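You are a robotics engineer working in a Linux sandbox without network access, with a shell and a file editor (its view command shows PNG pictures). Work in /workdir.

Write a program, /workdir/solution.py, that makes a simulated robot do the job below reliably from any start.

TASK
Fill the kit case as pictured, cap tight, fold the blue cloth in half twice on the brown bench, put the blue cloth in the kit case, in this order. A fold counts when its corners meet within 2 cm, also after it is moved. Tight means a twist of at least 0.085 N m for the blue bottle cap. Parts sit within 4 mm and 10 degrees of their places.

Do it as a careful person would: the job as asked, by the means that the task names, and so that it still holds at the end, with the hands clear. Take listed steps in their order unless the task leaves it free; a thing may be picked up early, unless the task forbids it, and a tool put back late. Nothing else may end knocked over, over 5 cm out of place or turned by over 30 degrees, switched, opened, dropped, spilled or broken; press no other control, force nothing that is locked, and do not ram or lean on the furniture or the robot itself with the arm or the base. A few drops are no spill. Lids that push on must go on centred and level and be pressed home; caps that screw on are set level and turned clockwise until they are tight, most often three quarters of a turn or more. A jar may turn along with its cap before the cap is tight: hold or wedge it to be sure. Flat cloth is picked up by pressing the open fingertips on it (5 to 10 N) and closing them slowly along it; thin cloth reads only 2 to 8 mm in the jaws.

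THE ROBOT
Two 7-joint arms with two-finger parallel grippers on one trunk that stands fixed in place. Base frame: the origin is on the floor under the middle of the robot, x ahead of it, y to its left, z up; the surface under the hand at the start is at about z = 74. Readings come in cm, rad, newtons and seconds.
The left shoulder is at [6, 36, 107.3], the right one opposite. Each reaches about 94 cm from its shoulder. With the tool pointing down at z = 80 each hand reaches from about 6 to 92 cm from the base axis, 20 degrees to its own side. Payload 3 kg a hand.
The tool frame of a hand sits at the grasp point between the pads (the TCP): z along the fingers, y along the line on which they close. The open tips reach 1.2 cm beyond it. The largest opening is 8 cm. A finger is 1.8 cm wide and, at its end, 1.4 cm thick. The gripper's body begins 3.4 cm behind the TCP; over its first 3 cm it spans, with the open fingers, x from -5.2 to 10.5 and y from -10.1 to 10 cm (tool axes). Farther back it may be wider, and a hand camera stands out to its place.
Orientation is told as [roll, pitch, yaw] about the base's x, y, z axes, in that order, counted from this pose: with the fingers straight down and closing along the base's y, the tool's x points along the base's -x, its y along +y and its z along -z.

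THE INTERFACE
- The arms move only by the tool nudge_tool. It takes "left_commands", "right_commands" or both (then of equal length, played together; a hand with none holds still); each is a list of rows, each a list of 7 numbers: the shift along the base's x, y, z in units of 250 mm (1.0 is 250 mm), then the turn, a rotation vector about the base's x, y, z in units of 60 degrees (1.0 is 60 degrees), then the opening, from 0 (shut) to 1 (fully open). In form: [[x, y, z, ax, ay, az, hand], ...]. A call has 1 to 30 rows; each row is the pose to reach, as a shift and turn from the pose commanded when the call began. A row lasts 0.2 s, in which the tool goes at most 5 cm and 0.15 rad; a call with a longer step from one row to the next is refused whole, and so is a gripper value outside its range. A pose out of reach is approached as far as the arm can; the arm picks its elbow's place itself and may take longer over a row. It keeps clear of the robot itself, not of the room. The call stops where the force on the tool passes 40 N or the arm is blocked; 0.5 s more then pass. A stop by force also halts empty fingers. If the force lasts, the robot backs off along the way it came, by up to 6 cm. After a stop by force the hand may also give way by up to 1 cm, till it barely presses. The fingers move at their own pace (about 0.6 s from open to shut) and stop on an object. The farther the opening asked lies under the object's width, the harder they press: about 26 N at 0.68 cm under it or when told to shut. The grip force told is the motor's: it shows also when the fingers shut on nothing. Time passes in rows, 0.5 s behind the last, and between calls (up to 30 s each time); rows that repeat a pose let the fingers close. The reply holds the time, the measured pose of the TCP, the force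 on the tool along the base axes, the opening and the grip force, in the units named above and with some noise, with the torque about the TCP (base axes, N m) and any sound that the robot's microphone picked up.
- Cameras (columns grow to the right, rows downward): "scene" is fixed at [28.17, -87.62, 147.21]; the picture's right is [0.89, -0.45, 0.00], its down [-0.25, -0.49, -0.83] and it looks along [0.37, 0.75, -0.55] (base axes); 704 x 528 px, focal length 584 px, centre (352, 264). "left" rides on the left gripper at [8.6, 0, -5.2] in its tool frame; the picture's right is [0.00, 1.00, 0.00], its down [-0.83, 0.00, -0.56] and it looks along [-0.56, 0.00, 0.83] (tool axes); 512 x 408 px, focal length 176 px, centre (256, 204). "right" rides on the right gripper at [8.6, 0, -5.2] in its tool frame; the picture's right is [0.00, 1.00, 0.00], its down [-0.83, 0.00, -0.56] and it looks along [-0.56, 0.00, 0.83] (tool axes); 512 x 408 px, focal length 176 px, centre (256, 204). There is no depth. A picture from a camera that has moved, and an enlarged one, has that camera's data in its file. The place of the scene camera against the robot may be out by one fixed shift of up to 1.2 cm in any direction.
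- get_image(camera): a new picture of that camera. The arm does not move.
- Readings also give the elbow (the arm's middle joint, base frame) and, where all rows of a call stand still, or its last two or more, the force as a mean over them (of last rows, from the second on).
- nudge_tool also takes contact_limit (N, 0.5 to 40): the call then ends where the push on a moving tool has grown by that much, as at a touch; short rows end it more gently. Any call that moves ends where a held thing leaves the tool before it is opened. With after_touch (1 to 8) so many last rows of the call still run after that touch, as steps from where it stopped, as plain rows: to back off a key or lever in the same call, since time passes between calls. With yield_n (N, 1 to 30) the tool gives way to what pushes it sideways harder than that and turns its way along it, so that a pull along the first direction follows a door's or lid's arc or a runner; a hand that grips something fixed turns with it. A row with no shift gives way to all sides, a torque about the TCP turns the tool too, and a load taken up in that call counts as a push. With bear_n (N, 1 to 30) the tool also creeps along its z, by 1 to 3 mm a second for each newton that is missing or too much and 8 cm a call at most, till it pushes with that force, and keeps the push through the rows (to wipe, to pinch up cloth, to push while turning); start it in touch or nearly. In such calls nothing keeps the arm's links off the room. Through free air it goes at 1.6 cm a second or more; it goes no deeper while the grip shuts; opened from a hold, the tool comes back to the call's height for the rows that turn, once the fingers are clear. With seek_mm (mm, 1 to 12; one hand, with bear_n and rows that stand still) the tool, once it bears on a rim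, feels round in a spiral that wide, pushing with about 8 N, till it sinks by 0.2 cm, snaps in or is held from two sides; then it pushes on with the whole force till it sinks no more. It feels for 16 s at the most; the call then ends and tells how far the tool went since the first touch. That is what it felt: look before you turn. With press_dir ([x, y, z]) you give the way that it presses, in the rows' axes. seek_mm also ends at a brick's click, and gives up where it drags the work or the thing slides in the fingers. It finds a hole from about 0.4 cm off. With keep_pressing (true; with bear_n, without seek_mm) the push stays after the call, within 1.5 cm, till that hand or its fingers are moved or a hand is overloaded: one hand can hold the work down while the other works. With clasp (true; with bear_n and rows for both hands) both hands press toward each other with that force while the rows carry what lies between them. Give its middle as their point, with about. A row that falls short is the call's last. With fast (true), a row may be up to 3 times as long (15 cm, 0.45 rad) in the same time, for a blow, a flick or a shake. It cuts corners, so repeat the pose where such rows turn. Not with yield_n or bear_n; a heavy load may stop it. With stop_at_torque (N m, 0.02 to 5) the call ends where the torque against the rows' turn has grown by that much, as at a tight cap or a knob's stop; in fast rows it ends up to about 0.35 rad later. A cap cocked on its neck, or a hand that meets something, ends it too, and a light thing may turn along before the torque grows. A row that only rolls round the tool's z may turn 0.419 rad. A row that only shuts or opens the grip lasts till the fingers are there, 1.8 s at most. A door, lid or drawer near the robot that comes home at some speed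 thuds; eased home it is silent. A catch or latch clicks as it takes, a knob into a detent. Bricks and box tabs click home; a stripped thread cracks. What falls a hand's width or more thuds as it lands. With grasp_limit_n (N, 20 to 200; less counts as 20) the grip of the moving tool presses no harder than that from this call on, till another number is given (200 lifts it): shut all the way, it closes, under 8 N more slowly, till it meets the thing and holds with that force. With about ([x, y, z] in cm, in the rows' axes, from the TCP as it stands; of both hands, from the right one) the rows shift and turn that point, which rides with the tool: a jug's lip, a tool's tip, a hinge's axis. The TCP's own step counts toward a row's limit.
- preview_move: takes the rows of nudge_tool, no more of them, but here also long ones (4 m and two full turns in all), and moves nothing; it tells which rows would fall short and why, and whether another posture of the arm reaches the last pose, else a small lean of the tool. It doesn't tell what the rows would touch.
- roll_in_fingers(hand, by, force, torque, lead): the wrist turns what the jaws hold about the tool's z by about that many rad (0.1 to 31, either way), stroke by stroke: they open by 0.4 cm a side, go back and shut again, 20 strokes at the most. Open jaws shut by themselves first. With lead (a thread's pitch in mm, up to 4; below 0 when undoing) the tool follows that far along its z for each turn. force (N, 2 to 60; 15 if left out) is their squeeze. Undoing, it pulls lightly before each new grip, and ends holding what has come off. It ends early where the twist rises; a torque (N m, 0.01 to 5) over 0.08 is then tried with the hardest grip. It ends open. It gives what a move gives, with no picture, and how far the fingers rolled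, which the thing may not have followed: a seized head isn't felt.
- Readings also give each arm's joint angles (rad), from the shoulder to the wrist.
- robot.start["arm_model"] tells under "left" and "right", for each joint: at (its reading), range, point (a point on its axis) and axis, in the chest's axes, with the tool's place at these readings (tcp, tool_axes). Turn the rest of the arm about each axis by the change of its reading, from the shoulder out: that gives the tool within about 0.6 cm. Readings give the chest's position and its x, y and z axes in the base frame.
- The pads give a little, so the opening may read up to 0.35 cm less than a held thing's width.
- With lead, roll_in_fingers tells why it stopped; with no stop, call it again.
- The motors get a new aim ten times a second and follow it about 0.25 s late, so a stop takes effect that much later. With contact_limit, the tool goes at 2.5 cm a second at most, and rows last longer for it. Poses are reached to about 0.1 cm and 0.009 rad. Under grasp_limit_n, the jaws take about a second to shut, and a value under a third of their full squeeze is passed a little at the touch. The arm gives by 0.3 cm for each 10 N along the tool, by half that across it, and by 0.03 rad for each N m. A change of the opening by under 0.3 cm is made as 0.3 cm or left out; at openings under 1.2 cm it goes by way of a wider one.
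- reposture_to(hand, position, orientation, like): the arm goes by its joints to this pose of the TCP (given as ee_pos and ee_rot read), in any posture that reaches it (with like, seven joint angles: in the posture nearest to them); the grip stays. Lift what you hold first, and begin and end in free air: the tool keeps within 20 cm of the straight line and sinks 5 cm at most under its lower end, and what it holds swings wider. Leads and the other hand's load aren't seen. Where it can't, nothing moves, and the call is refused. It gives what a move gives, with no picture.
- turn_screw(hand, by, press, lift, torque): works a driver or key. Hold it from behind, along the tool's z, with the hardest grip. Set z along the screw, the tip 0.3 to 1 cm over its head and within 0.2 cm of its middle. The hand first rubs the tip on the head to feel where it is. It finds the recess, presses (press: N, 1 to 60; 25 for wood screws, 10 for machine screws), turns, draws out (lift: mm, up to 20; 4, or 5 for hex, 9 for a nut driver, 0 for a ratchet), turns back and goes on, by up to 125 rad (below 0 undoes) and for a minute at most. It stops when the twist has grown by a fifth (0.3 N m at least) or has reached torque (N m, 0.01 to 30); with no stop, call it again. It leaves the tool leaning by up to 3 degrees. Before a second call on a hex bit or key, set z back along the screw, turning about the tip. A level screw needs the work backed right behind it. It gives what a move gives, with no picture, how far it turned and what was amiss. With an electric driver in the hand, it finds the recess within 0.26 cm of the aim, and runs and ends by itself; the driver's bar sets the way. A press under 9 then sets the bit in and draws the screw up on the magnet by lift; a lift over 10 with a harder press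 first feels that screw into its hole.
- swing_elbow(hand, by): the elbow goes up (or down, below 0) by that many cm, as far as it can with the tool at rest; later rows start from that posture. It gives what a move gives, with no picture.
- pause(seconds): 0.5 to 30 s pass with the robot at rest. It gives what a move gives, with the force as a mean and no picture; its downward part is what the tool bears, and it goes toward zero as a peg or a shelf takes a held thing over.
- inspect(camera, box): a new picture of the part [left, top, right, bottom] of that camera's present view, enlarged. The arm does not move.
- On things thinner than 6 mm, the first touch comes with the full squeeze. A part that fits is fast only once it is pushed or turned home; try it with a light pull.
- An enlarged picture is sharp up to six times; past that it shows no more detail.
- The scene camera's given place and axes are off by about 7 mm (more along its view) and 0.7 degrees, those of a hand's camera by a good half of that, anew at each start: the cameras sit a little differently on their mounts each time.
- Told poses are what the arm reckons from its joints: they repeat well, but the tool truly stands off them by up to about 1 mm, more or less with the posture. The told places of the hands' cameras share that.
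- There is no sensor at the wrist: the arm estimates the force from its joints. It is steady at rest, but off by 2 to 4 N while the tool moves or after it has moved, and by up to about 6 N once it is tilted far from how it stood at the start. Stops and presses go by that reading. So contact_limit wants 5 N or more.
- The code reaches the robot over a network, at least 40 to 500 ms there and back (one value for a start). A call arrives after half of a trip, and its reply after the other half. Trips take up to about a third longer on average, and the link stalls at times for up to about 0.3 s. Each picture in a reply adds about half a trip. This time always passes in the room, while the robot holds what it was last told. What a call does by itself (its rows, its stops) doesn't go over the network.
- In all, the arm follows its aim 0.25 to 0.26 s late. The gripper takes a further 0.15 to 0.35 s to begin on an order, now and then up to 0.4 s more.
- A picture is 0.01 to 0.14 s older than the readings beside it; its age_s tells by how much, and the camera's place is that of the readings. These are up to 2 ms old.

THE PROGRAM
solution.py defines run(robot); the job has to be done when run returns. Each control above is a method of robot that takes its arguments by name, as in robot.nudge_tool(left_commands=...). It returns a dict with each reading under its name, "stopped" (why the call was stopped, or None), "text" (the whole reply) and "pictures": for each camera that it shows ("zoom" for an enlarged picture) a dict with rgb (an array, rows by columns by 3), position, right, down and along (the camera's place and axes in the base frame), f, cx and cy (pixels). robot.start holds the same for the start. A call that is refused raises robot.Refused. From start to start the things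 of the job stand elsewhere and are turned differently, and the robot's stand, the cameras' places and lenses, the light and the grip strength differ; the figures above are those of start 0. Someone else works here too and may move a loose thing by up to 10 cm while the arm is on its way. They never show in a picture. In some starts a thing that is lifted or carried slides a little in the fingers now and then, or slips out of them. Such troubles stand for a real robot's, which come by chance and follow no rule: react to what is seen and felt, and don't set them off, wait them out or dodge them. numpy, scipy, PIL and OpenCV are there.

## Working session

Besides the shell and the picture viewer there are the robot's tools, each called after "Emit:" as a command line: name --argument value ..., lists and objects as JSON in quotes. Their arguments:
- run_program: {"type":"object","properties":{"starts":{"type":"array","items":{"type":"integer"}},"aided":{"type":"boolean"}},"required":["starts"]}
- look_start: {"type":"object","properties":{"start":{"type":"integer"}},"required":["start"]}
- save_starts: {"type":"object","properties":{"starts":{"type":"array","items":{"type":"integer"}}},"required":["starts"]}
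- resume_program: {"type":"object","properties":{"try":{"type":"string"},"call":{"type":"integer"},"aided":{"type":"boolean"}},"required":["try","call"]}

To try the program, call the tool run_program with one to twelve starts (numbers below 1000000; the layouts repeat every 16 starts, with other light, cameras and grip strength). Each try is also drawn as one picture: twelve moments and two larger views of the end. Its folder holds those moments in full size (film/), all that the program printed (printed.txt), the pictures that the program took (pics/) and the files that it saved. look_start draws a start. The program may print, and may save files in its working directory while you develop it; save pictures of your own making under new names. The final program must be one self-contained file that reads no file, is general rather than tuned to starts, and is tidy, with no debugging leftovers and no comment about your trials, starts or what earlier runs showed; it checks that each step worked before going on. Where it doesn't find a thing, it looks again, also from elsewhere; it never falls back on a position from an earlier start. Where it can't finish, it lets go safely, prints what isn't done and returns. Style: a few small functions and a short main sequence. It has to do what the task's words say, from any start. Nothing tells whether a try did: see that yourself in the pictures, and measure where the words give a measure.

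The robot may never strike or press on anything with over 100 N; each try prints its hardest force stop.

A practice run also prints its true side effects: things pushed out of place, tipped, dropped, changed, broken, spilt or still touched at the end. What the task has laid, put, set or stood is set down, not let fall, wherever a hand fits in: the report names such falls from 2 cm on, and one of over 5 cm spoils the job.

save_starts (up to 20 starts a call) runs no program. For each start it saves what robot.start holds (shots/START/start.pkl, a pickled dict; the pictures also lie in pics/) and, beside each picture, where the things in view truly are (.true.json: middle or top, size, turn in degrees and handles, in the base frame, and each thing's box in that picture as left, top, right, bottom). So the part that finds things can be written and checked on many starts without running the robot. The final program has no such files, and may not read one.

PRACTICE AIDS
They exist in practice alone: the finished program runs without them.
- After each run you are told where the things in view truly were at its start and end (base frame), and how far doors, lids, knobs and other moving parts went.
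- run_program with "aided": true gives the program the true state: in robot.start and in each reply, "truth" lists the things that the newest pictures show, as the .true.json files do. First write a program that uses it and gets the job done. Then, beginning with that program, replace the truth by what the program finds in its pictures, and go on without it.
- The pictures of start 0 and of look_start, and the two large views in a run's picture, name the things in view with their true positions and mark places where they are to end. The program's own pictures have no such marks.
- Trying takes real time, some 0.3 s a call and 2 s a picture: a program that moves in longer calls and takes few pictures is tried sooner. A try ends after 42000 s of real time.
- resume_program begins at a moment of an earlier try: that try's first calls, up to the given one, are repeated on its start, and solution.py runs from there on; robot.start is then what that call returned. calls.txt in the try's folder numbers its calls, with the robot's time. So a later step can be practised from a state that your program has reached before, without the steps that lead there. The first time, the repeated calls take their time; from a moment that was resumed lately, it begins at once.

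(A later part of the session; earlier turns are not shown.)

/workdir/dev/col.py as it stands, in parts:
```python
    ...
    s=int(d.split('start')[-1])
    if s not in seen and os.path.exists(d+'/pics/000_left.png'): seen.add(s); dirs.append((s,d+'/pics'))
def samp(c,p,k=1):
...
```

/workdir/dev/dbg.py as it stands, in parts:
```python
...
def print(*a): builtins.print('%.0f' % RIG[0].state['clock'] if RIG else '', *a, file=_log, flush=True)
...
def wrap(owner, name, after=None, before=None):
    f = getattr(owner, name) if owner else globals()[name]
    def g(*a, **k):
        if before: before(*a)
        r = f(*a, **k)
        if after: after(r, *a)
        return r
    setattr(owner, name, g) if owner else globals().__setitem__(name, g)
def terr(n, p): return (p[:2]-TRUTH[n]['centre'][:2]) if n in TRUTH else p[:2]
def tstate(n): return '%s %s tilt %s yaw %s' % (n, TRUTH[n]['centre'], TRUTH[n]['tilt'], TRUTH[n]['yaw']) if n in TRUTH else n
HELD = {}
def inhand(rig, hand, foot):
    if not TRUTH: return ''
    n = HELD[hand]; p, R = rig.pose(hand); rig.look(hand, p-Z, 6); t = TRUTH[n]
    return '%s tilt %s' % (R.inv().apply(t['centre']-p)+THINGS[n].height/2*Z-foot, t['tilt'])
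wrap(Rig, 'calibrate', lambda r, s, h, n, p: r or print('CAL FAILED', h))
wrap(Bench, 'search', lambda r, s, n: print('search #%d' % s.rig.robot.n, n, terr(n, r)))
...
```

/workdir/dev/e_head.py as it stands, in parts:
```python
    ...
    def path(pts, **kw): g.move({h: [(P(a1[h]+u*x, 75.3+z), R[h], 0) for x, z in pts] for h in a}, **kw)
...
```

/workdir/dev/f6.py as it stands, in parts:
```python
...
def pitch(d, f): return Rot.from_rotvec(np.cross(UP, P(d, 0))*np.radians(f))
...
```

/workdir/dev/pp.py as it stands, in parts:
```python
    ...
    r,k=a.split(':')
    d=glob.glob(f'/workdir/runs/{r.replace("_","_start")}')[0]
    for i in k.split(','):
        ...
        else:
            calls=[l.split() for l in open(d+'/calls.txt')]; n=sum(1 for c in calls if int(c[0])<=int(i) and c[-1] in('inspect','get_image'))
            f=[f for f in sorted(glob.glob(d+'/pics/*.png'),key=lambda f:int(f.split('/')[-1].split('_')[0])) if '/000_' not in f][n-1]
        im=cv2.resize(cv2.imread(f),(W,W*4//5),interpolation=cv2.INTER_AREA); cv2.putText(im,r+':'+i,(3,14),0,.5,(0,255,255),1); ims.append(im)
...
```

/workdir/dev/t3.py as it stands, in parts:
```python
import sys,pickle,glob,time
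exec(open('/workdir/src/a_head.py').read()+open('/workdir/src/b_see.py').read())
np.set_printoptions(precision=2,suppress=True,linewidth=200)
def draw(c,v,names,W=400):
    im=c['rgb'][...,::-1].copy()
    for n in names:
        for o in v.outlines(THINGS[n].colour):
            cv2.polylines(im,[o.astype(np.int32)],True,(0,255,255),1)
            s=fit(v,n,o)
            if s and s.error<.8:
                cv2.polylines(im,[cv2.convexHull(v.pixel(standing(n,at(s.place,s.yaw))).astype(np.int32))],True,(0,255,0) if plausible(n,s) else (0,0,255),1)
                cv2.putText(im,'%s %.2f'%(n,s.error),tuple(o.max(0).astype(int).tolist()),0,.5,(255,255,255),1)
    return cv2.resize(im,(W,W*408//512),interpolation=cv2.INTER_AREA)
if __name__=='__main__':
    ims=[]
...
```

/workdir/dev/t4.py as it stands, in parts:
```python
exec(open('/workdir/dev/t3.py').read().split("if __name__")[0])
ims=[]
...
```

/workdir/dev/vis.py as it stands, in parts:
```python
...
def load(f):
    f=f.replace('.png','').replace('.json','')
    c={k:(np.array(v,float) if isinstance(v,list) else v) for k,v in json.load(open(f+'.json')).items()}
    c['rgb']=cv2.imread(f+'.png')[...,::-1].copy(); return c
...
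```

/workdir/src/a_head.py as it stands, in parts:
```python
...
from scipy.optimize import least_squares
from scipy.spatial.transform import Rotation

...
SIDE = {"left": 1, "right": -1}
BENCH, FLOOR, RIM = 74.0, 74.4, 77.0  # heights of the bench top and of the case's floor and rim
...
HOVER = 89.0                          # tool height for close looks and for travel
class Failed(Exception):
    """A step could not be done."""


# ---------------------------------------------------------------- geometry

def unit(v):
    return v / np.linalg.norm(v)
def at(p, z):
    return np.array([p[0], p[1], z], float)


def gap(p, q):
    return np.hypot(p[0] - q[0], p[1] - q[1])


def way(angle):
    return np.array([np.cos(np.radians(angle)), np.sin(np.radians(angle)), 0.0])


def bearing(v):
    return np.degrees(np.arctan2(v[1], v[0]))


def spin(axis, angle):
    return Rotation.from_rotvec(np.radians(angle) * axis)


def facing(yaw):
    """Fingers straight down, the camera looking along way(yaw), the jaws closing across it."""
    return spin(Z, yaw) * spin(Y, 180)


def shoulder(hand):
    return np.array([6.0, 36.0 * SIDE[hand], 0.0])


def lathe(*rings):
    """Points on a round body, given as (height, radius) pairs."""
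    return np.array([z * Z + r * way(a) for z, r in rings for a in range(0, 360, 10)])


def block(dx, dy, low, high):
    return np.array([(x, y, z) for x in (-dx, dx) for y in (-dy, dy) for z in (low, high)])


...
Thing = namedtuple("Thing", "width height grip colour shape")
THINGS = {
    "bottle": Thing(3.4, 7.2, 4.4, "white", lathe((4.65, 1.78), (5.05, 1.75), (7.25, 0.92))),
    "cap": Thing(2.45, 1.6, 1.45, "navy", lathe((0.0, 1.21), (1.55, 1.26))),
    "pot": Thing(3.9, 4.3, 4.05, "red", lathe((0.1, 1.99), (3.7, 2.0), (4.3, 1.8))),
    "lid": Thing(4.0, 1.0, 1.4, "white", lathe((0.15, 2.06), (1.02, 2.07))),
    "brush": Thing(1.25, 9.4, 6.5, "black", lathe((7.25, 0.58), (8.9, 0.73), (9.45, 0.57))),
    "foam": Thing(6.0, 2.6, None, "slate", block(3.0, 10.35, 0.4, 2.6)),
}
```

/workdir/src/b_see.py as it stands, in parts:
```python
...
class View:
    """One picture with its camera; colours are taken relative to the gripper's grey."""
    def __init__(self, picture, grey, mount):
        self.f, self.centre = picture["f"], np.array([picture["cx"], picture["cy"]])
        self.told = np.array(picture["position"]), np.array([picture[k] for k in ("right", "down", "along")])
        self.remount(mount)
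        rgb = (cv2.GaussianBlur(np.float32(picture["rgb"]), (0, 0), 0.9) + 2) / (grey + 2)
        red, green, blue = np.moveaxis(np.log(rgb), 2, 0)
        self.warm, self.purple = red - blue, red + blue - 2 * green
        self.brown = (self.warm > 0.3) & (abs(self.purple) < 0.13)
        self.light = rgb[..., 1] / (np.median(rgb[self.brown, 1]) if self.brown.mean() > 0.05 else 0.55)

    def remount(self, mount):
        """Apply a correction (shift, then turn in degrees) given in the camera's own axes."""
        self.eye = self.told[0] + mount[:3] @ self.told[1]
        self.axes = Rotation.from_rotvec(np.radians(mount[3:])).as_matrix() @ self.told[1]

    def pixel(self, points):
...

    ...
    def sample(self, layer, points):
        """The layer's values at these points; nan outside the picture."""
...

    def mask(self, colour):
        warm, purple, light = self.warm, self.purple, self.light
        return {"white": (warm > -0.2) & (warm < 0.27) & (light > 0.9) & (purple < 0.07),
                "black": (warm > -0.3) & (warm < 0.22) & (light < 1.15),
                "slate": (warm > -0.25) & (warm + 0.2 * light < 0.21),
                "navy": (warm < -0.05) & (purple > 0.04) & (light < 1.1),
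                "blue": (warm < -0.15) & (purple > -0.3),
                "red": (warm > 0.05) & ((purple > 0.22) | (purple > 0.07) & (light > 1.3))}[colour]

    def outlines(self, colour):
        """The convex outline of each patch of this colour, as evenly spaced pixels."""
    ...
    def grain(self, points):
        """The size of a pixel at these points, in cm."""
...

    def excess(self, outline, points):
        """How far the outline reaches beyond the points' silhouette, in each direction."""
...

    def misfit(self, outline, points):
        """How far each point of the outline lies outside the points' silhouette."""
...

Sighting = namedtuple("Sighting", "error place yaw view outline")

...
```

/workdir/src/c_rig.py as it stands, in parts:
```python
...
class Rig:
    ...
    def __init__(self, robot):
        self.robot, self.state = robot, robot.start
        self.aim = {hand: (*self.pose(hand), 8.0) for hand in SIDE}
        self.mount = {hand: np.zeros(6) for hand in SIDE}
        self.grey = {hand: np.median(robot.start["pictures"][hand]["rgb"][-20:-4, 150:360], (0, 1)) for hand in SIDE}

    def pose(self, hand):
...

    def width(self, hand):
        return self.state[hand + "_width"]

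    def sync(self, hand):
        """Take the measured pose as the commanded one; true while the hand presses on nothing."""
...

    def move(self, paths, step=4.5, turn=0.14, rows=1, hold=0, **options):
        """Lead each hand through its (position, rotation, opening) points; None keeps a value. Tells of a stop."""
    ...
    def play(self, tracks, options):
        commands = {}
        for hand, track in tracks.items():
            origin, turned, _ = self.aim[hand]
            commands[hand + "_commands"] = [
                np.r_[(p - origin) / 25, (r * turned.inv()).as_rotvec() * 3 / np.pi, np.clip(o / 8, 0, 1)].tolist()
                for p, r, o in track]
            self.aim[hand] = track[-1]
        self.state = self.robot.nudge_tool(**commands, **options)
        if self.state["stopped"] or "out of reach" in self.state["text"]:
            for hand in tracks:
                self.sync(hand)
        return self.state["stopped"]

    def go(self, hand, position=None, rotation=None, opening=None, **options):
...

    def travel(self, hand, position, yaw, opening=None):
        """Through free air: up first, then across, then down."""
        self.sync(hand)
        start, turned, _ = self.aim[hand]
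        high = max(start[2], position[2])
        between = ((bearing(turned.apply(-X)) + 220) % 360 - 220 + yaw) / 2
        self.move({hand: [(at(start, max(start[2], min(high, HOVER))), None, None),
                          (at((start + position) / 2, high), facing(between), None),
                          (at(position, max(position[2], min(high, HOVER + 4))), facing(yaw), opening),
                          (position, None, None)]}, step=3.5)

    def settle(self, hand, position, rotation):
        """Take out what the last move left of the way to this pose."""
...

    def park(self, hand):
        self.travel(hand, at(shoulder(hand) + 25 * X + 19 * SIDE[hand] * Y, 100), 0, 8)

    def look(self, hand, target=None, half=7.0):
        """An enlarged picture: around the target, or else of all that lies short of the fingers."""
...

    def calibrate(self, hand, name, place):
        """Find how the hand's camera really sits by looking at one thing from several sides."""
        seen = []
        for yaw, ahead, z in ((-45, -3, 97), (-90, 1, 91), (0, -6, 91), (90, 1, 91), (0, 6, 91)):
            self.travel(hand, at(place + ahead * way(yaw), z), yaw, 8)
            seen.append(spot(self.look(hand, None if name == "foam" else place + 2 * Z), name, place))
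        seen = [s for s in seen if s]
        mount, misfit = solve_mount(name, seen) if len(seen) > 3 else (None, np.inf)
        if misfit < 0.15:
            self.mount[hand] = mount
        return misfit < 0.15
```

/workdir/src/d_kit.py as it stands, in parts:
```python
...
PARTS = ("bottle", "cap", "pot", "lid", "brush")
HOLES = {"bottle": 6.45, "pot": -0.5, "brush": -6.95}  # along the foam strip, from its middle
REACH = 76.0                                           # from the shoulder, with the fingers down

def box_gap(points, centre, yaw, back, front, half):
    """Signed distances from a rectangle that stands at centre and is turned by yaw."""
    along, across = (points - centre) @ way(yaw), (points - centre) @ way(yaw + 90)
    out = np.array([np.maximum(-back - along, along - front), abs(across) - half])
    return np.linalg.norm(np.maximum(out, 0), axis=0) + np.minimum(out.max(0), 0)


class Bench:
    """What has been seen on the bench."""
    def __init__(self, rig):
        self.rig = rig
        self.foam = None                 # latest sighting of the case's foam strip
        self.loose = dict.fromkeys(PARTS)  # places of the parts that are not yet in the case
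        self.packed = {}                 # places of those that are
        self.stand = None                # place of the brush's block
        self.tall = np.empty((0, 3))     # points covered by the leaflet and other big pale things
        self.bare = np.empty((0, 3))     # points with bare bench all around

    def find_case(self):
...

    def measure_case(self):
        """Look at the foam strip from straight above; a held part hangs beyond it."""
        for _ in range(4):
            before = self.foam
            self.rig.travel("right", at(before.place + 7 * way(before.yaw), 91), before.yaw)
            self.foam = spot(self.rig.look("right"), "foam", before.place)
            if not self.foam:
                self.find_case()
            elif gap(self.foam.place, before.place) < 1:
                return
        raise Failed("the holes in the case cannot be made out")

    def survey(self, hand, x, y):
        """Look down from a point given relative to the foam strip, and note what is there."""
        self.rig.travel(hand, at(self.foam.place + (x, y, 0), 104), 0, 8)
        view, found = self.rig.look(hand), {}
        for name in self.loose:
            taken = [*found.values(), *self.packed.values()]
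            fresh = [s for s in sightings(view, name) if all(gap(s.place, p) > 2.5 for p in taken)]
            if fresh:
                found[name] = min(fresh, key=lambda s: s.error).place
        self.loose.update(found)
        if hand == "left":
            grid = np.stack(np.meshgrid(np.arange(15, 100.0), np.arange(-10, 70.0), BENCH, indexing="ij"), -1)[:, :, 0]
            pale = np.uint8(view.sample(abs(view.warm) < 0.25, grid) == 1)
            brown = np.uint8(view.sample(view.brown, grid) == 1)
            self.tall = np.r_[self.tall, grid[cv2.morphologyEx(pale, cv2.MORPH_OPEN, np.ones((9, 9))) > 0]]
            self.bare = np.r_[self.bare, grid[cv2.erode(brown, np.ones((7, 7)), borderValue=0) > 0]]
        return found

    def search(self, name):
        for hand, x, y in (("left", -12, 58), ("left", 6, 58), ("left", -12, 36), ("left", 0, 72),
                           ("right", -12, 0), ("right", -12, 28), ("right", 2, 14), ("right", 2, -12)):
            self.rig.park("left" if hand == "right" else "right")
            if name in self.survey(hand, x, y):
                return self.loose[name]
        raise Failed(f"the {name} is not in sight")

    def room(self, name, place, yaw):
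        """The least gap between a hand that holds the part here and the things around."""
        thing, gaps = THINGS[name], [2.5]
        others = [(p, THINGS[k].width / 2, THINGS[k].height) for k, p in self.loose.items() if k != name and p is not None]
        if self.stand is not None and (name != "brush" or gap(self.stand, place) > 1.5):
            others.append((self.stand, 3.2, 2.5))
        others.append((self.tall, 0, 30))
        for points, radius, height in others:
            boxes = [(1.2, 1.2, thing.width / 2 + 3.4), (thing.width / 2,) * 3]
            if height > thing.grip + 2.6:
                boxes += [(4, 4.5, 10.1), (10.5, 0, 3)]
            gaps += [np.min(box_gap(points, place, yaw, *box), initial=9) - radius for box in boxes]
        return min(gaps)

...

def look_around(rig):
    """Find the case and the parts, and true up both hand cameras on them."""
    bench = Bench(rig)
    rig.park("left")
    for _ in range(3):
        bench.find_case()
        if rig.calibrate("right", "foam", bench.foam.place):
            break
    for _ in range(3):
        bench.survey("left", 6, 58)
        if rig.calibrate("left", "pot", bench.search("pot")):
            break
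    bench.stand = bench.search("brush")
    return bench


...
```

View /workdir/tmp/a.png

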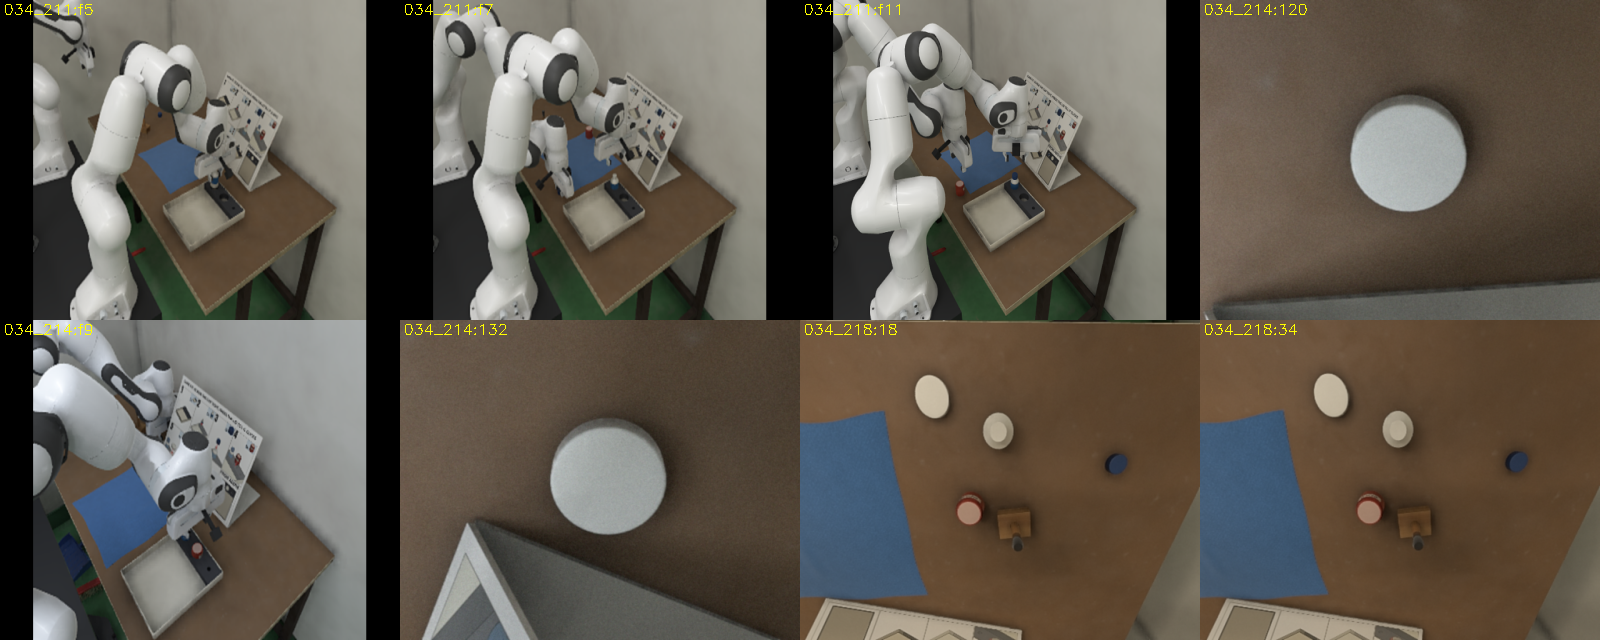

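```bash
cd /workdir/src; python3 - <<'E'
s=open('a_head.py').read()
s=s.replace('Thing(6.0, 2.6, None, "slate", block(3.0, 10.35, 0.4, 2.6))','Thing(6.0, 2.8, None, "slate", block(2.95, 10.28, 0.4, 2.8))')
s=s.replace('''def shoulder(''','''def pitch(direction, angle):
    """The turn that tips what is upright toward this direction."""
    return spin(np.cross(Z, direction), angle)


def shoulder(''')
s+='''# Colours along the axis, as (colour, heights), that tell which way a fallen part points.
TAILS = {"bottle": (("white", (0.4, 0.8)), ("blue", (1.8, 2.5, 3.2, 3.9))),
         "brush": (("orange", (0.6, 1.5, 2.5, 3.5, 4.5, 5.2)),)}
'''
open('a_head.py','w').write(s)
s=open('b_see.py').read()
s=s.replace('''                "red":''','''                "orange": (warm > 0.64) & (purple < 0.15),
                "red":''')
a=s.index('Sighting = ')
s=s[:a]+'''# place: the middle of the foot, on the surface; yaw: for a lying part, the way from its foot to its top.
Sighting = namedtuple("Sighting", "error place yaw lying view outline")


def posed(points, place, yaw, lying=False):
    if lying:
        points = spin(Y, 90).apply(points) + points[:, 0].max() * Z
    return spin(Z, yaw).apply(points) + place


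def fit(view, name, outline, level=BENCH, heading=None):
    """The pose that best explains the outline: upright, or lying along the heading."""
    shape, lying, yaw = THINGS[name].shape, heading is not None, heading or 0
    middle = posed(shape, level * Z, yaw, lying).mean(0)
    flat = view.point(outline, middle[2])
    start = at((flat.min(0) + flat.max(0)) / 2 - middle, level)
    if abs(view.excess(outline, posed(shape, start, yaw, lying)).mean()) > 0.15 * THINGS[name].width + 0.2:
        return None
    best = least_squares(lambda p: np.r_[view.misfit(outline, posed(shape, at(p, level), yaw + p[2], lying)),
                                         p[2] * (1 if lying else 0.01)], at(start, 0), loss="soft_l1", f_scale=0.05)
    return Sighting(np.percentile(abs(best.fun), 70), at(best.x, level), yaw + best.x[2], lying, view, outline)


def fit_lying(view, name, outline, level):
    shape, ways = THINGS[name].shape, np.array([way(a) for a in range(0, 360, 2)])
    head = view.point(outline.mean(0), level + shape[:, 0].max())
    votes = np.mean([np.mean([view.sample(view.mask(colour), head + (z - shape[:, 2].mean()) * ways) == 1 for z in heights], 0)
                     for colour, heights in TAILS[name]], 0)
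    return fit(view, name, outline, level, bearing(ways[votes > 0.7].sum(0))) if votes.max() > 0.7 else None


def plausible(name, seen):
    """Does the outline fit, has it bench or cloth around it, and is a blue label there only on the bottle?"""
    view, thing = seen.view, THINGS[name]
    distance = np.linalg.norm(seen.place - view.eye)
    if seen.error > 0.06 + 0.004 * distance + 0.04 * thing.shape[:, 1].max() or distance > 65:
        return False
    if name == "foam" or seen.lying:
        return True
    label = view.sample(view.mask("blue"), seen.place + lathe((2, 1.6), (3, 1.6))) == 1
    spokes = seen.outline - seen.outline.mean(0)
    ring = view.point(seen.outline + spokes * (0.1 + 2.5 / np.linalg.norm(spokes, axis=1, keepdims=True)), BENCH)
    ground = view.sample(view.brown | view.mask("blue") & (view.light > 0.95), ring) == 1
    return ground.mean() > 0.45 and label.mean() > 0.1 if name == "bottle" else ground.mean() > 0.75


def sightings(view, name, level=BENCH):
    """For each patch that may be the thing, its likeliest pose."""
    for outline in view.outlines(THINGS[name].colour):
        fits = [fit(view, name, outline, level), name in TAILS and fit_lying(view, name, outline, level)]
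        fits = [seen for seen in fits if seen and plausible(name, seen)]
        if fits:
            yield min(fits, key=lambda seen: seen.error + 0.04 * seen.lying)


def spot(view, name, near=None, level=BENCH):
    """The best sighting of the thing in this view, or None."""
    return min(sightings(view, name, level), default=None,
               key=lambda seen: seen.error + (0 if near is None else 0.02 * gap(seen.place, near)))


def solve_mount(name, seen):
    """The camera correction that makes several sightings of one thing agree, and what misfit is left."""
    def residuals(p):
        mount, place, yaw, stretch, blur = p[:6], at(p[6:8], BENCH), p[8], p[9:11], p[11]
        points = posed(THINGS[name].shape * (1 + at(stretch, 0)), place, yaw)
        for s in seen:
            s.view.remount(mount)
        misfits = [s.view.misfit(s.outline, points) + blur * s.view.grain(points) for s in seen]
        return np.r_[np.concatenate(misfits), 0.08 * mount, yaw / 100, 2 * stretch]
    start = np.r_[np.zeros(6), seen[0].place[:2], seen[0].yaw, np.zeros(3)]
    best = least_squares(residuals, start, loss="soft_l1", f_scale=0.03)
    return best.x[:6], np.percentile(abs(best.fun), 85)
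'''
s=s.replace('''    def mask(self, colour):
        warm, purple, light = self.warm, self.purple, self.light
        return {''','''    def mask(self, colour):
        return self.masks[colour]

    def classify(self):
        warm, purple, light = self.warm, self.purple, self.light
        return {''').replace('(light > 1.3))}[colour]','(light > 1.3))}').replace('''else 0.55)
''','''else 0.55)
        self.masks = self.classify()
''')
import re
s=s.replace('''    def mask(self, colour):
        return self.masks[colour]

''','')
s=re.sub(r'\.mask\(("?\w+"?)\)',r'.masks[\1]',s)
open('b_see.py','w').write(s)
s=open('c_rig.py').read()
s=s.replace('''def calibrate(self, hand, name, place):
        """Find how the hand's camera really sits by looking at one thing from several sides."""''','''def calibrate(self, hand, name, place, stations):
        """Find how the hand's camera really sits by looking at one thing from stations (yaw, ahead, height)."""''')
s=s.replace('in ((-45, -3, 97), (-90, 1, 91), (0, -6, 91), (90, 1, 91), (0, 6, 91)):','in stations:')
s=s.replace('seen = [s for s in seen if s]','seen = [s for s in seen if s and not s.lying]')
s=s.replace('''        self.travel(hand, at(shoulder(hand) + 25 * X + 19 * SIDE[hand] * Y, 100), 0, 8)''','''        rest = at(shoulder(hand) + 25 * X + 19 * SIDE[hand] * Y, 100)
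        if gap(rest, self.aim[hand][0]) > 1:
            self.travel(hand, rest, 0, 8)''')
s=s.replace('''        self.mount = {''','''        self.sounds = ""
        self.mount = {''').replace('''        if self.state["stopped"] or''','''        self.sounds += "".join(line for line in self.state["text"].splitlines() if line.startswith("heard"))
        if self.state["stopped"] or''')
s=s.replace('''        between = ((bearing(turned.apply(-X)) + 220) % 360 - 220 + yaw) / 2
''','').replace('facing(between)','facing((self.yaw(hand) + yaw) / 2)').replace('start, turned, _ = self.aim[hand]\n        high','start = self.aim[hand][0]\n        high').replace('''    def width(''','''    def yaw(self, hand):
        """The hand's yaw, within the turn that its wrist has."""
        return (bearing(self.aim[hand][1].apply(Y)) + 130) % 360 - 220

    def width(''')
open('c_rig.py','w').write(s)

s=open('d_kit.py').read()
s=s.replace('''(("left", -12, 58), ("left", 6, 58), ("left", -12, 36), ("left", 0, 72),
                           ("right", -12, 0), ("right", -12, 28), ("right", 2, 14), ("right", 2, -12)):''','''(("left", -12, 58), ("left", 6, 58), ("left", -19, 42), ("left", -5, 36), ("left", -3, 72),
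                           ("left", 14, 48), ("right", -14, 28), ("right", -12, 0), ("right", 2, 14), ("right", 2, -12)):''')
a=s.index('    def room'); b=s.index('def look_around')
s=s[:a]+'''    def obstacles(self, name):
        """(points, radius, height) of everything but the named part."""
        things = [(p, THINGS[k].width / 2, THINGS[k].height + 0.5) for k, p in {**self.loose, **self.packed}.items()
                  if k != name and p is not None]
        case = posed(np.array([(x, y, 0.0) for x in np.linspace(-22, 1.5, 9) for y in np.linspace(-9, 9, 7)]),
                     self.foam.place, self.foam.yaw)
        return things + [(self.stand, 3.2, 2.5), (case, 2.3, RIM - BENCH), (self.tall, 0, 30)]

    def room(self, name, place, yaw):
        """The least gap between a hand that holds the part here and the things around."""
        thing, gaps = THINGS[name], [2.5]
        for points, radius, height in self.obstacles(name):
            boxes = [(1.2, 1.2, thing.width / 2 + 3.4)] * (height > thing.grip - 1.5)
            boxes += [(3.5, 3.5, 10.1), (10.5, 0, 3)] * (height > thing.grip + 3)
            gaps += [np.min(box_gap(points, place, yaw, *box), initial=9) - radius for box in boxes]
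        return min(gaps)

    def best_yaw(self, hand, name, place, choices=range(-120, 106, 15)):
        liked = 0 if hand == "left" else 60
        return max(choices, key=lambda yaw: self.room(name, place, yaw) - abs(yaw - liked) / 200
                   - 3 * sum(gap(p, place) < 2 and abs(y - yaw) < 20 for p, y in self.blocked))

    def free_place(self, name, hands, margin, reach=REACH):
        """A bare spot that these hands reach, if possible with this margin to things and to the bench's edge."""
        spots = np.unique(self.bare, axis=0)
        if not len(spots):
            raise Failed(f"there is no room to set the {name} down")
        free = [cdist(spots, np.atleast_2d(points)).min(1, initial=99) - radius for points, radius, _ in self.obstacles(name)]
        merit = np.min(free, 0).clip(max=margin) + 0.2 * (spots[:, 0] - spots[:, 0].min()).clip(max=9)
        for hand in hands:
            away = np.linalg.norm((spots - shoulder(hand))[:, :2], axis=1)
            merit -= 5 * (away - reach + 1).clip(0) + (REACH + 29 - reach - away).clip(0) + away / 100
        return spots[merit.argmax()]

    def clear_height(self, name, place):
        """How high the carried part's foot has to be here, for the part and the hand to pass."""
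        thing, heights = THINGS[name], [1.0]
        for points, radius, height in self.obstacles(name)[:-1]:
            away = cdist([place[:2]], np.atleast_2d(points)[:, :2]).min() - radius
            if away < 13:
                heights.append(height + 1 - (0 if away < thing.width / 2 + 4 else thing.grip + 3.2))
        return BENCH + max(heights)

    def locate(self, hand, name):
        """Hover over the part and measure it; gives the sighting and the yaw to take it with, or None."""
        place, level, yaw = self.loose[name], BENCH, self.best_yaw(hand, name, self.loose[name])
        middle, swings = place + 0.6 * THINGS[name].height * Z, [0, -70, 70]
        for _ in range(6):
            if name == "brush" and gap(place, self.stand) < 2:
                level = BENCH + 0.5
            self.rig.travel(hand, at(middle + 3 * way(yaw), HOVER), np.clip(yaw + swings[0], -150, 105), 8)
            view = self.rig.look(hand, middle, 12 if swings[0] else 8)
            seen = spot(view, name, place, level)
            if not seen:
                swings.pop(0)
                if swings:
                    continue
                break
            self.loose[name], moved, place = seen.place, gap(seen.place, place), seen.place
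            middle = place + 0.6 * THINGS[name].height * (way(seen.yaw) if seen.lying else Z)
            yaw = (seen.yaw + 90) % 180 - 90 if seen.lying else self.best_yaw(hand, name, place)
            if moved < 1.5:
                on_cloth = np.mean(view.sample(view.masks["blue"], place + lathe((0, 3))) == 1) > 0.4
                return seen._replace(place=place + 0.15 * on_cloth * Z), yaw
        self.loose[name] = None
        return None


# ---------------------------------------------------------------- handling the parts

def holds(rig, hand, name):
    return abs(rig.width(hand) - THINGS[name].width) < 0.45


def keep(rig, hand, name):
    if not holds(rig, hand, name) or "left the tool" in (rig.state["stopped"] or ""):
        raise Slipped(f"the {name} is not in the fingers")


def lower(rig, hand, z):
    """Go straight down to z or till something is touched; gives the height reached."""
    rig.go(hand, at(rig.aim[hand][0], z), step=0.25, contact_limit=6)
    return rig.pose(hand)[0][2]


def grasp(bench, hand, name, seen, yaw):
    """Shut the fingers on the part; gives its foot relative to the tool, in tool axes."""
    rig, thing = bench.rig, THINGS[name]
    goal = seen.place + (thing.grip * way(seen.yaw) + max(thing.width / 2, 1.35) * Z if seen.lying else thing.grip * Z)
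    rig.travel(hand, at(goal, HOVER - 2), yaw, thing.width + 2)
    if rig.go(hand, goal + 0.2 * Z, contact_limit=8):
        bench.blocked.append((seen.place, yaw))
        raise Slipped(f"the hand cannot get at the {name}")
    rig.settle(hand, goal, facing(yaw))
    rig.go(hand, opening=0)
    keep(rig, hand, name)
    position, rotation = rig.pose(hand)
    return rotation.inv().apply(seen.place - position) * (1, 0, 1)


def carry(bench, hand, name, foot, place, yaw):
    """Carry the held part, no higher than the things on the way ask for, till its foot is just over the place."""
    rig, goal = bench.rig, place - facing(yaw).apply(foot) + 0.6 * Z
    start, count = rig.aim[hand][0], 2 + int(gap(goal, rig.aim[hand][0]) / 2 + abs(yaw - rig.yaw(hand)) / 60)
    points, yaws = np.linspace(start, goal, count), np.linspace(rig.yaw(hand), yaw, count)
    heights = np.array([bench.clear_height(name, p) + foot[2] for p in points])
    heights[-1] = max(heights[-1], goal[2] + 0.5)
    points[:, 2] = [(heights - 1.5 * abs(np.arange(count) - k)).max() for k in range(count)]
    rig.move({hand: [(start + 0.4 * Z, None, 0)] + [(p, facing(y), 0) for p, y in zip(points, yaws)]}, step=2.6)
    keep(rig, hand, name)
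    if not rig.go(hand, goal, contact_limit=8):
        rig.settle(hand, goal, facing(yaw))
    keep(rig, hand, name)


def let_go(rig, hand, name):
    """Open gently, back out along the fingers and rise."""
    width = THINGS[name].width
    rig.move({hand: [(None, None, width + more) for more in (-0.2, 0.3, 0.8, 1.5, 2)]})
    rig.sync(hand)
    clear = rig.aim[hand][0] - 5 * rig.aim[hand][1].apply(Z)
    rig.move({hand: [(clear, None, None), (at(clear, HOVER), None, None)]}, step=2)


def pass_over(bench, name, seen, yaw):
    """The left hand stands the part where the right hand reaches it."""
    rig, place = bench.rig, bench.free_place(name, SIDE, 8)
    foot = grasp(bench, "left", name, seen, yaw)
    carry(bench, "left", name, foot, place, bench.best_yaw("left", name, place))
    lower(rig, "left", BENCH + foot[2] - 0.5)
    keep(rig, "left", name)
    let_go(rig, "left", name)
    bench.loose[name] = place


def stand_up(bench, hand, name, seen, yaw):
    """Lay a fallen part in a clear spot, grip it aslant and swing it upright."""
    rig, thing = bench.rig, THINGS[name]
    place = bench.free_place(name, [hand], 14, reach=64)
    heading = bearing(place - shoulder(hand)) - 90
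    backward = way(yaw) @ way(seen.yaw) < 0
    below = grasp(bench, hand, name, seen, yaw) * Z
    carry(bench, hand, name, below, place, heading + 180 * backward)
    lower(rig, hand, BENCH + below[2] - 0.1)
    rig.go(hand, opening=thing.width + 0.8, rows=3)
    along, grip = way(heading), place + max(thing.width / 2, 1.6) * Z
    if backward:
        rig.travel(hand, grip + 5 * Z, heading + 180, thing.width + 3)
        rig.travel(hand, grip + 5 * Z, heading)
    slant, upright = pitch(along, 45) * facing(heading), pitch(along, -45) * facing(heading)
    rig.move({hand: [(grip + 0.2 * Z, None, None), (grip + 0.2 * Z, slant, None)]}, step=1)
    rig.settle(hand, grip, slant)
    rig.go(hand, opening=0)
    rig.move({hand: [(grip + 1.5 * Z, slant, 0), (grip + thing.grip * Z, facing(heading), 0),
                     (grip + thing.grip * Z, upright, 0)]}, step=1.5)
    keep(rig, hand, name)
    lower(rig, hand, BENCH + thing.grip - 1.5)
    let_go(rig, hand, name)
    bench.loose[name] = place


def fetch(bench, name):
    """Get the part upright into the right hand; gives its foot in tool axes."""
    fallen = False
    for _ in range(8):
        place = bench.search(name) if bench.loose[name] is None else bench.loose[name]
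        use_left = gap(place, shoulder("right")) > REACH or fallen and gap(place, shoulder("left")) < REACH - 6
        hand, other = ("left", "right") if use_left else ("right", "left")
        bench.rig.park(other)
        seen, yaw = bench.locate(hand, name) or (None, None)
        if seen is None:
            continue
        if seen.lying and (use_left or fallen):
            stand_up(bench, hand, name, seen, yaw)
        elif use_left:
            pass_over(bench, name, seen, yaw)
        elif not seen.lying and gap(seen.place, shoulder(hand)) < REACH + 1:
            return grasp(bench, hand, name, seen, yaw)
        fallen = seen.lying and not (use_left or fallen)
    raise Failed(f"the {name} could not be picked up")


def unload(rig):
    """Draw back from a press till the hand barely touches."""
    rig.go("right", rig.aim["right"][0] + 0.033 * max(rig.state["right_contact_force"][2], 0) * Z)
    rig.sync("right")


def seat(bench, name, foot, place, depth):
    """Set the held part into or onto what is at place, feeling around till it sinks by about depth."""
    rig, yaw, touches = bench.rig, bench.foam.yaw + 90, []
    carry(bench, "right", name, foot, place, yaw)
    middle = place - facing(yaw).apply(foot)
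    for along, across in FEELERS:
        point = middle + along * way(yaw) + across * way(yaw + 90)
        if touches:
            rig.go("right", rig.aim["right"][0] + 0.5 * Z)
            rig.settle("right", at(point, max(touches)[0] + 0.3), facing(yaw))
        touches.append((lower(rig, "right", middle[2] - depth - 0.5), *point[:2]))
        keep(rig, "right", name)
        if min(touches)[0] < max(middle[2], max(touches)[0]) - 0.6 * depth:
            break
    else:
        set_aside(bench, name, foot)
    if min(touches) != touches[-1]:
        rig.go("right", rig.aim["right"][0] + 0.5 * Z)
        rig.settle("right", at(min(touches)[1:], max(touches)[0] + 0.3), facing(yaw))
        lower(rig, "right", min(touches)[0] - 0.4)


def set_aside(bench, name, foot):
    """Stand a part that will not go home on the bench, to be taken afresh."""
    place = bench.free_place(name, SIDE, 8)
    carry(bench, "right", name, foot, place + Z, bench.best_yaw("right", name, place))
    lower(bench.rig, "right", BENCH + foot[2] - 0.5)
    let_go(bench.rig, "right", name)
    raise Slipped(f"the {name} does not go home")


def insert(bench, name, foot):
    """Stand the bottle, the pot or the brush in its hole."""
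    rig, hole = bench.rig, bench.hole(name)
    seat(bench, name, foot, hole, hole[2] - FLOOR)
    position, rotation = rig.pose("right")
    let_go(rig, "right", name)
    bench.measure_case()
    if gap(hole, bench.hole(name)) > 1.5:
        raise Slipped(f"the {name} is not in its hole")
    bench.packed[name] = at((position + rotation.apply(foot) + bench.hole(name)) / 2, FLOOR)


def tight(rig):
    """Does the pressed cap resist a short turn with well over the twist asked for?"""
    stopped = rig.go("right", None, spin(Z, -6) * rig.aim["right"][1], rows=3, bear_n=22, stop_at_torque=0.13)
    return "torque" in (stopped or "")


def screw_on(bench, name, foot):
    """Turn the cap home in strokes, pressing down so that the bottle does not turn along."""
    rig = bench.rig
    seat(bench, name, foot, bench.packed["bottle"] + THINGS["bottle"].height * Z, 0.9)
    start = at(rig.pose("right")[0], FLOOR + THINGS["bottle"].height + 0.4)
    for stroke in range(7):
        if stroke:
            rig.move({"right": [(None, facing(yaw), 4) for yaw in (-15, 90)]}, turn=0.145)
            rig.settle("right", start - min(0.15 * stroke, 0.4) * Z, facing(90))
            rig.go("right", opening=0)
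        rig.move({"right": [(None, facing(yaw), 0) for yaw in (90, 90, 90, 90, -15, -120)]}, turn=0.145, bear_n=20)
        keep(rig, "right", name)
        done = stroke >= 2 and tight(rig) and tight(rig)
        unload(rig)
        if done:
            return let_go(rig, "right", name)
        rig.go("right", opening=4)
    raise Failed("the cap is not tight")


def press_on(bench, name, foot):
    """Press the lid onto the pot till it clicks."""
    rig = bench.rig
    rig.sounds = ""
    seat(bench, name, foot, bench.packed["pot"] + THINGS["pot"].height * Z, 0.55)
    for force in (28, 34, None):
        if "snap" in rig.sounds or "click" in rig.sounds:
            return let_go(rig, "right", name)
        if force:
            rig.go("right", rows=12, bear_n=min(force, 30))
            unload(rig)
    set_aside(bench, name, foot)


def pack(bench, name, finish):
    """Fetch a part and put it home; after a slip, find it again and start over."""
    for _ in range(6):
        try:
            finish(bench, name, fetch(bench, name))
            del bench.loose[name]
            return
        except Slipped as trouble:
            print(f"Trying again: {trouble}.")
            bench.rig.withdraw()
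            bench.loose[name] = None
    raise Failed(f"the {name} is not in its place")


def look_around(rig):
    """Find the case and the parts, and true up both hand cameras on them."""
    bench = Bench(rig)
    rig.park("left")
    for _ in range(3):
        bench.find_case()
        if rig.calibrate("right", "foam", bench.foam.place, ((-90, 4, 100), (-90, 0, 89), (0, 8, 90), (90, 0, 89), (90, 4, 100))):
            break
    bench.measure_case()
    rig.park("right")
    for _ in range(3):
        bench.survey("left", 6, 58)
        if rig.calibrate("left", "pot", bench.search("pot"), ((-45, -3, 97), (-90, 1, 91), (0, -6, 91), (90, 1, 91), (0, 6, 91))):
            break
    bench.stand = bench.search("brush")
    for name in PARTS:
        if bench.loose[name] is None:
            bench.search(name)
    return bench


def fill_case(bench):
    for name, finish in zip(PARTS, (insert, screw_on, insert, press_on, insert)):
        pack(bench, name, finish)
'''
s=s.replace('''        self.tall = np.empty''','''        self.blocked = []                # (place, yaw) with which the hand met something
        self.tall = np.empty''',1)
s=s.replace('''    def survey(''','''    def hole(self, name):
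        return self.foam.place + HOLES[name] * way(self.foam.yaw + 90) + THINGS["foam"].height * Z

    def survey(''').replace('straight above; a held part hangs beyond it.','straight above.').replace('+ 7 * way(before.yaw), 91)','+ 8 * way(before.yaw), 91)')
s=s.replace('''

def box_gap''','''FEELERS = ((0, 0), (0.13, 0), (-0.13, 0), (0, 0.12), (0, -0.12), (0.27, 0), (-0.27, 0), (0.14, 0.13), (-0.14, 0.13),
           (0.14, -0.13), (-0.14, -0.13), (0.42, 0), (-0.42, 0), (0, 0.26), (0, -0.26), (0.58, 0), (-0.58, 0))


def box_gap''',1)
open('d_kit.py','w').write(s)
s=open('a_head.py').read()
s=s.replace('from scipy.spatial.tr','from scipy.spatial.distance import cdist\nfrom scipy.spatial.tr').replace('''be done."""
''','''be done."""


class Slipped(Failed):
    """A step went wrong in a way that a new attempt can mend."""
''')
open('a_head.py','w').write(s)
s=open('c_rig.py').read()
s=s.replace('''    def park(''','''    def withdraw(self):
        """Open the fingers a little and lift both hands clear."""
        for hand in SIDE:
            self.sync(hand)
            position = self.aim[hand][0]
            if position[2] < HOVER:
                self.go(hand, opening=min(8, self.width(hand) + 1.5))
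                self.go(hand, at(position, HOVER), step=2)

    def park(''')
open('c_rig.py','w').write(s)
s=open('../dev/dbg.py').read()
s=s[:s.index("wrap(Rig, 'calibrate'")]+'''wrap(Rig, 'calibrate', lambda r, s, h, *a: r or print('CAL FAILED', h))
wrap(Bench, 'search', lambda r, s, n: np.abs(terr(n, r)).max() > 1 and print('search #%d' % s.rig.robot.n, n, terr(n, r)))
wrap(Bench, 'locate', lambda r, s, h, n: (HELD.__setitem__(h, n), print('locate #%d' % s.rig.robot.n, h, n, *(('NONE', tstate(n)) if r is None else (terr(n, r[0].place), r[1], 'LYING %.0f' % r[0].yaw if r[0].lying else '')))))
wrap(None, 'carry', lambda r, b, h, n, foot, *a: h == 'right' and TRUTH and print('  inhand', inhand(b.rig, h, foot)))
LOW = []
wrap(None, 'lower', lambda r, *a: LOW.append(r))
wrap(None, 'seat', lambda r, b, n, foot, place, depth: print('  seat', np.array(LOW), b.rig.pose('right')[0]-place-(foot[2]-depth)*Z), lambda *a: LOW.clear())
wrap(None, 'tight', lambda r, rig: r or print('  tight', r, rig.pose('right')[0]))
wrap(None, 'let_go', lambda r, rig, h, n: TRUTH and (rig.look(h, at(rig.aim[h][0], 78)), TRUTH[n]['tilt'] > 3 and print('  left', tstate(n))))
'''
open('../dev/dbg.py','w').write(s)
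E
cat > ../dev/t5.py <<'E'
exec(open('/workdir/dev/t3.py').read().split("def draw")[0]); sys.path.insert(0,'/workdir/dev')
from vis import load
def pic(r,i):
    d=glob.glob(f'/workdir/runs/{r.replace("_","_start")}')[0]
    calls=[l.split() for l in open(d+'/calls.txt')]; n=sum(1 for c in calls if int(c[0])<=int(i) and c[-1] in('inspect','get_image'))
    return d,load([f for f in sorted(glob.glob(d+'/pics/*.png'),key=lambda f:int(f.split('/')[-1].split('_')[0])) if '/000_' not in f][n-1])
def view(r,i,h):
    d,c=pic(r,i); return c,View(c,np.median(load(d+'/pics/000_'+h)['rgb'][-20:-4,150:360],(0,1)),np.zeros(6))
def draw(c,v,names,W=512):
    im=c['rgb'][...,::-1].copy()
    for n in names:
        for o in v.outlines(THINGS[n].colour):
            cv2.polylines(im,[o.astype(np.int32)],True,(0,255,255),1)
            for k,s in enumerate((fit(v,n,o),n in TAILS and fit_lying(v,n,o,BENCH))):
              if s and s.error<.6:
                cv2.polylines(im,[cv2.convexHull(v.pixel(posed(THINGS[n].shape,s.place,s.yaw,s.lying)).astype(np.int32))],True,(0,255,0) if plausible(n,s) else (0,0,255),1)
                cv2.putText(im,'%s %.2f %s'%(n,s.error,'L'*k),tuple((o.max(0)+(0,14*k)).astype(int).tolist()),0,.5,(255,255,255),1)
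    return cv2.resize(im,(W,W*408//512),interpolation=cv2.INTER_AREA)
if __name__=='__main__':
    ims=[]
    for a in sys.argv[1:]:
        r,ii,h,n=a.split(':')
        for i in ii.split(','): ims.append(draw(*view(r,i,h),n.split(',')))
    while len(ims)%3: ims.append(ims[0]*0)
    cv2.imwrite('/workdir/tmp/a.png',np.vstack([np.hstack(ims[i:i+3]) for i in range(0,len(ims),3)]))
E
grep inspect ../runs/034_start218/calls.txt | tail -8 | cut -d' ' -f1 | tr '\n' ' '; grep inspect ../runs/034_start215/calls.txt | tail -8 | cut -d' ' -f1 | tr '\n' ' '; python3 ../dev/t5.py 034_218:40:left:bottle 034_218:49:right:bottle 034_215:55:left:bottle
```

```text
34 37 40 43 46 49 52 55 55 58 61 64 67 70 73 76 
```

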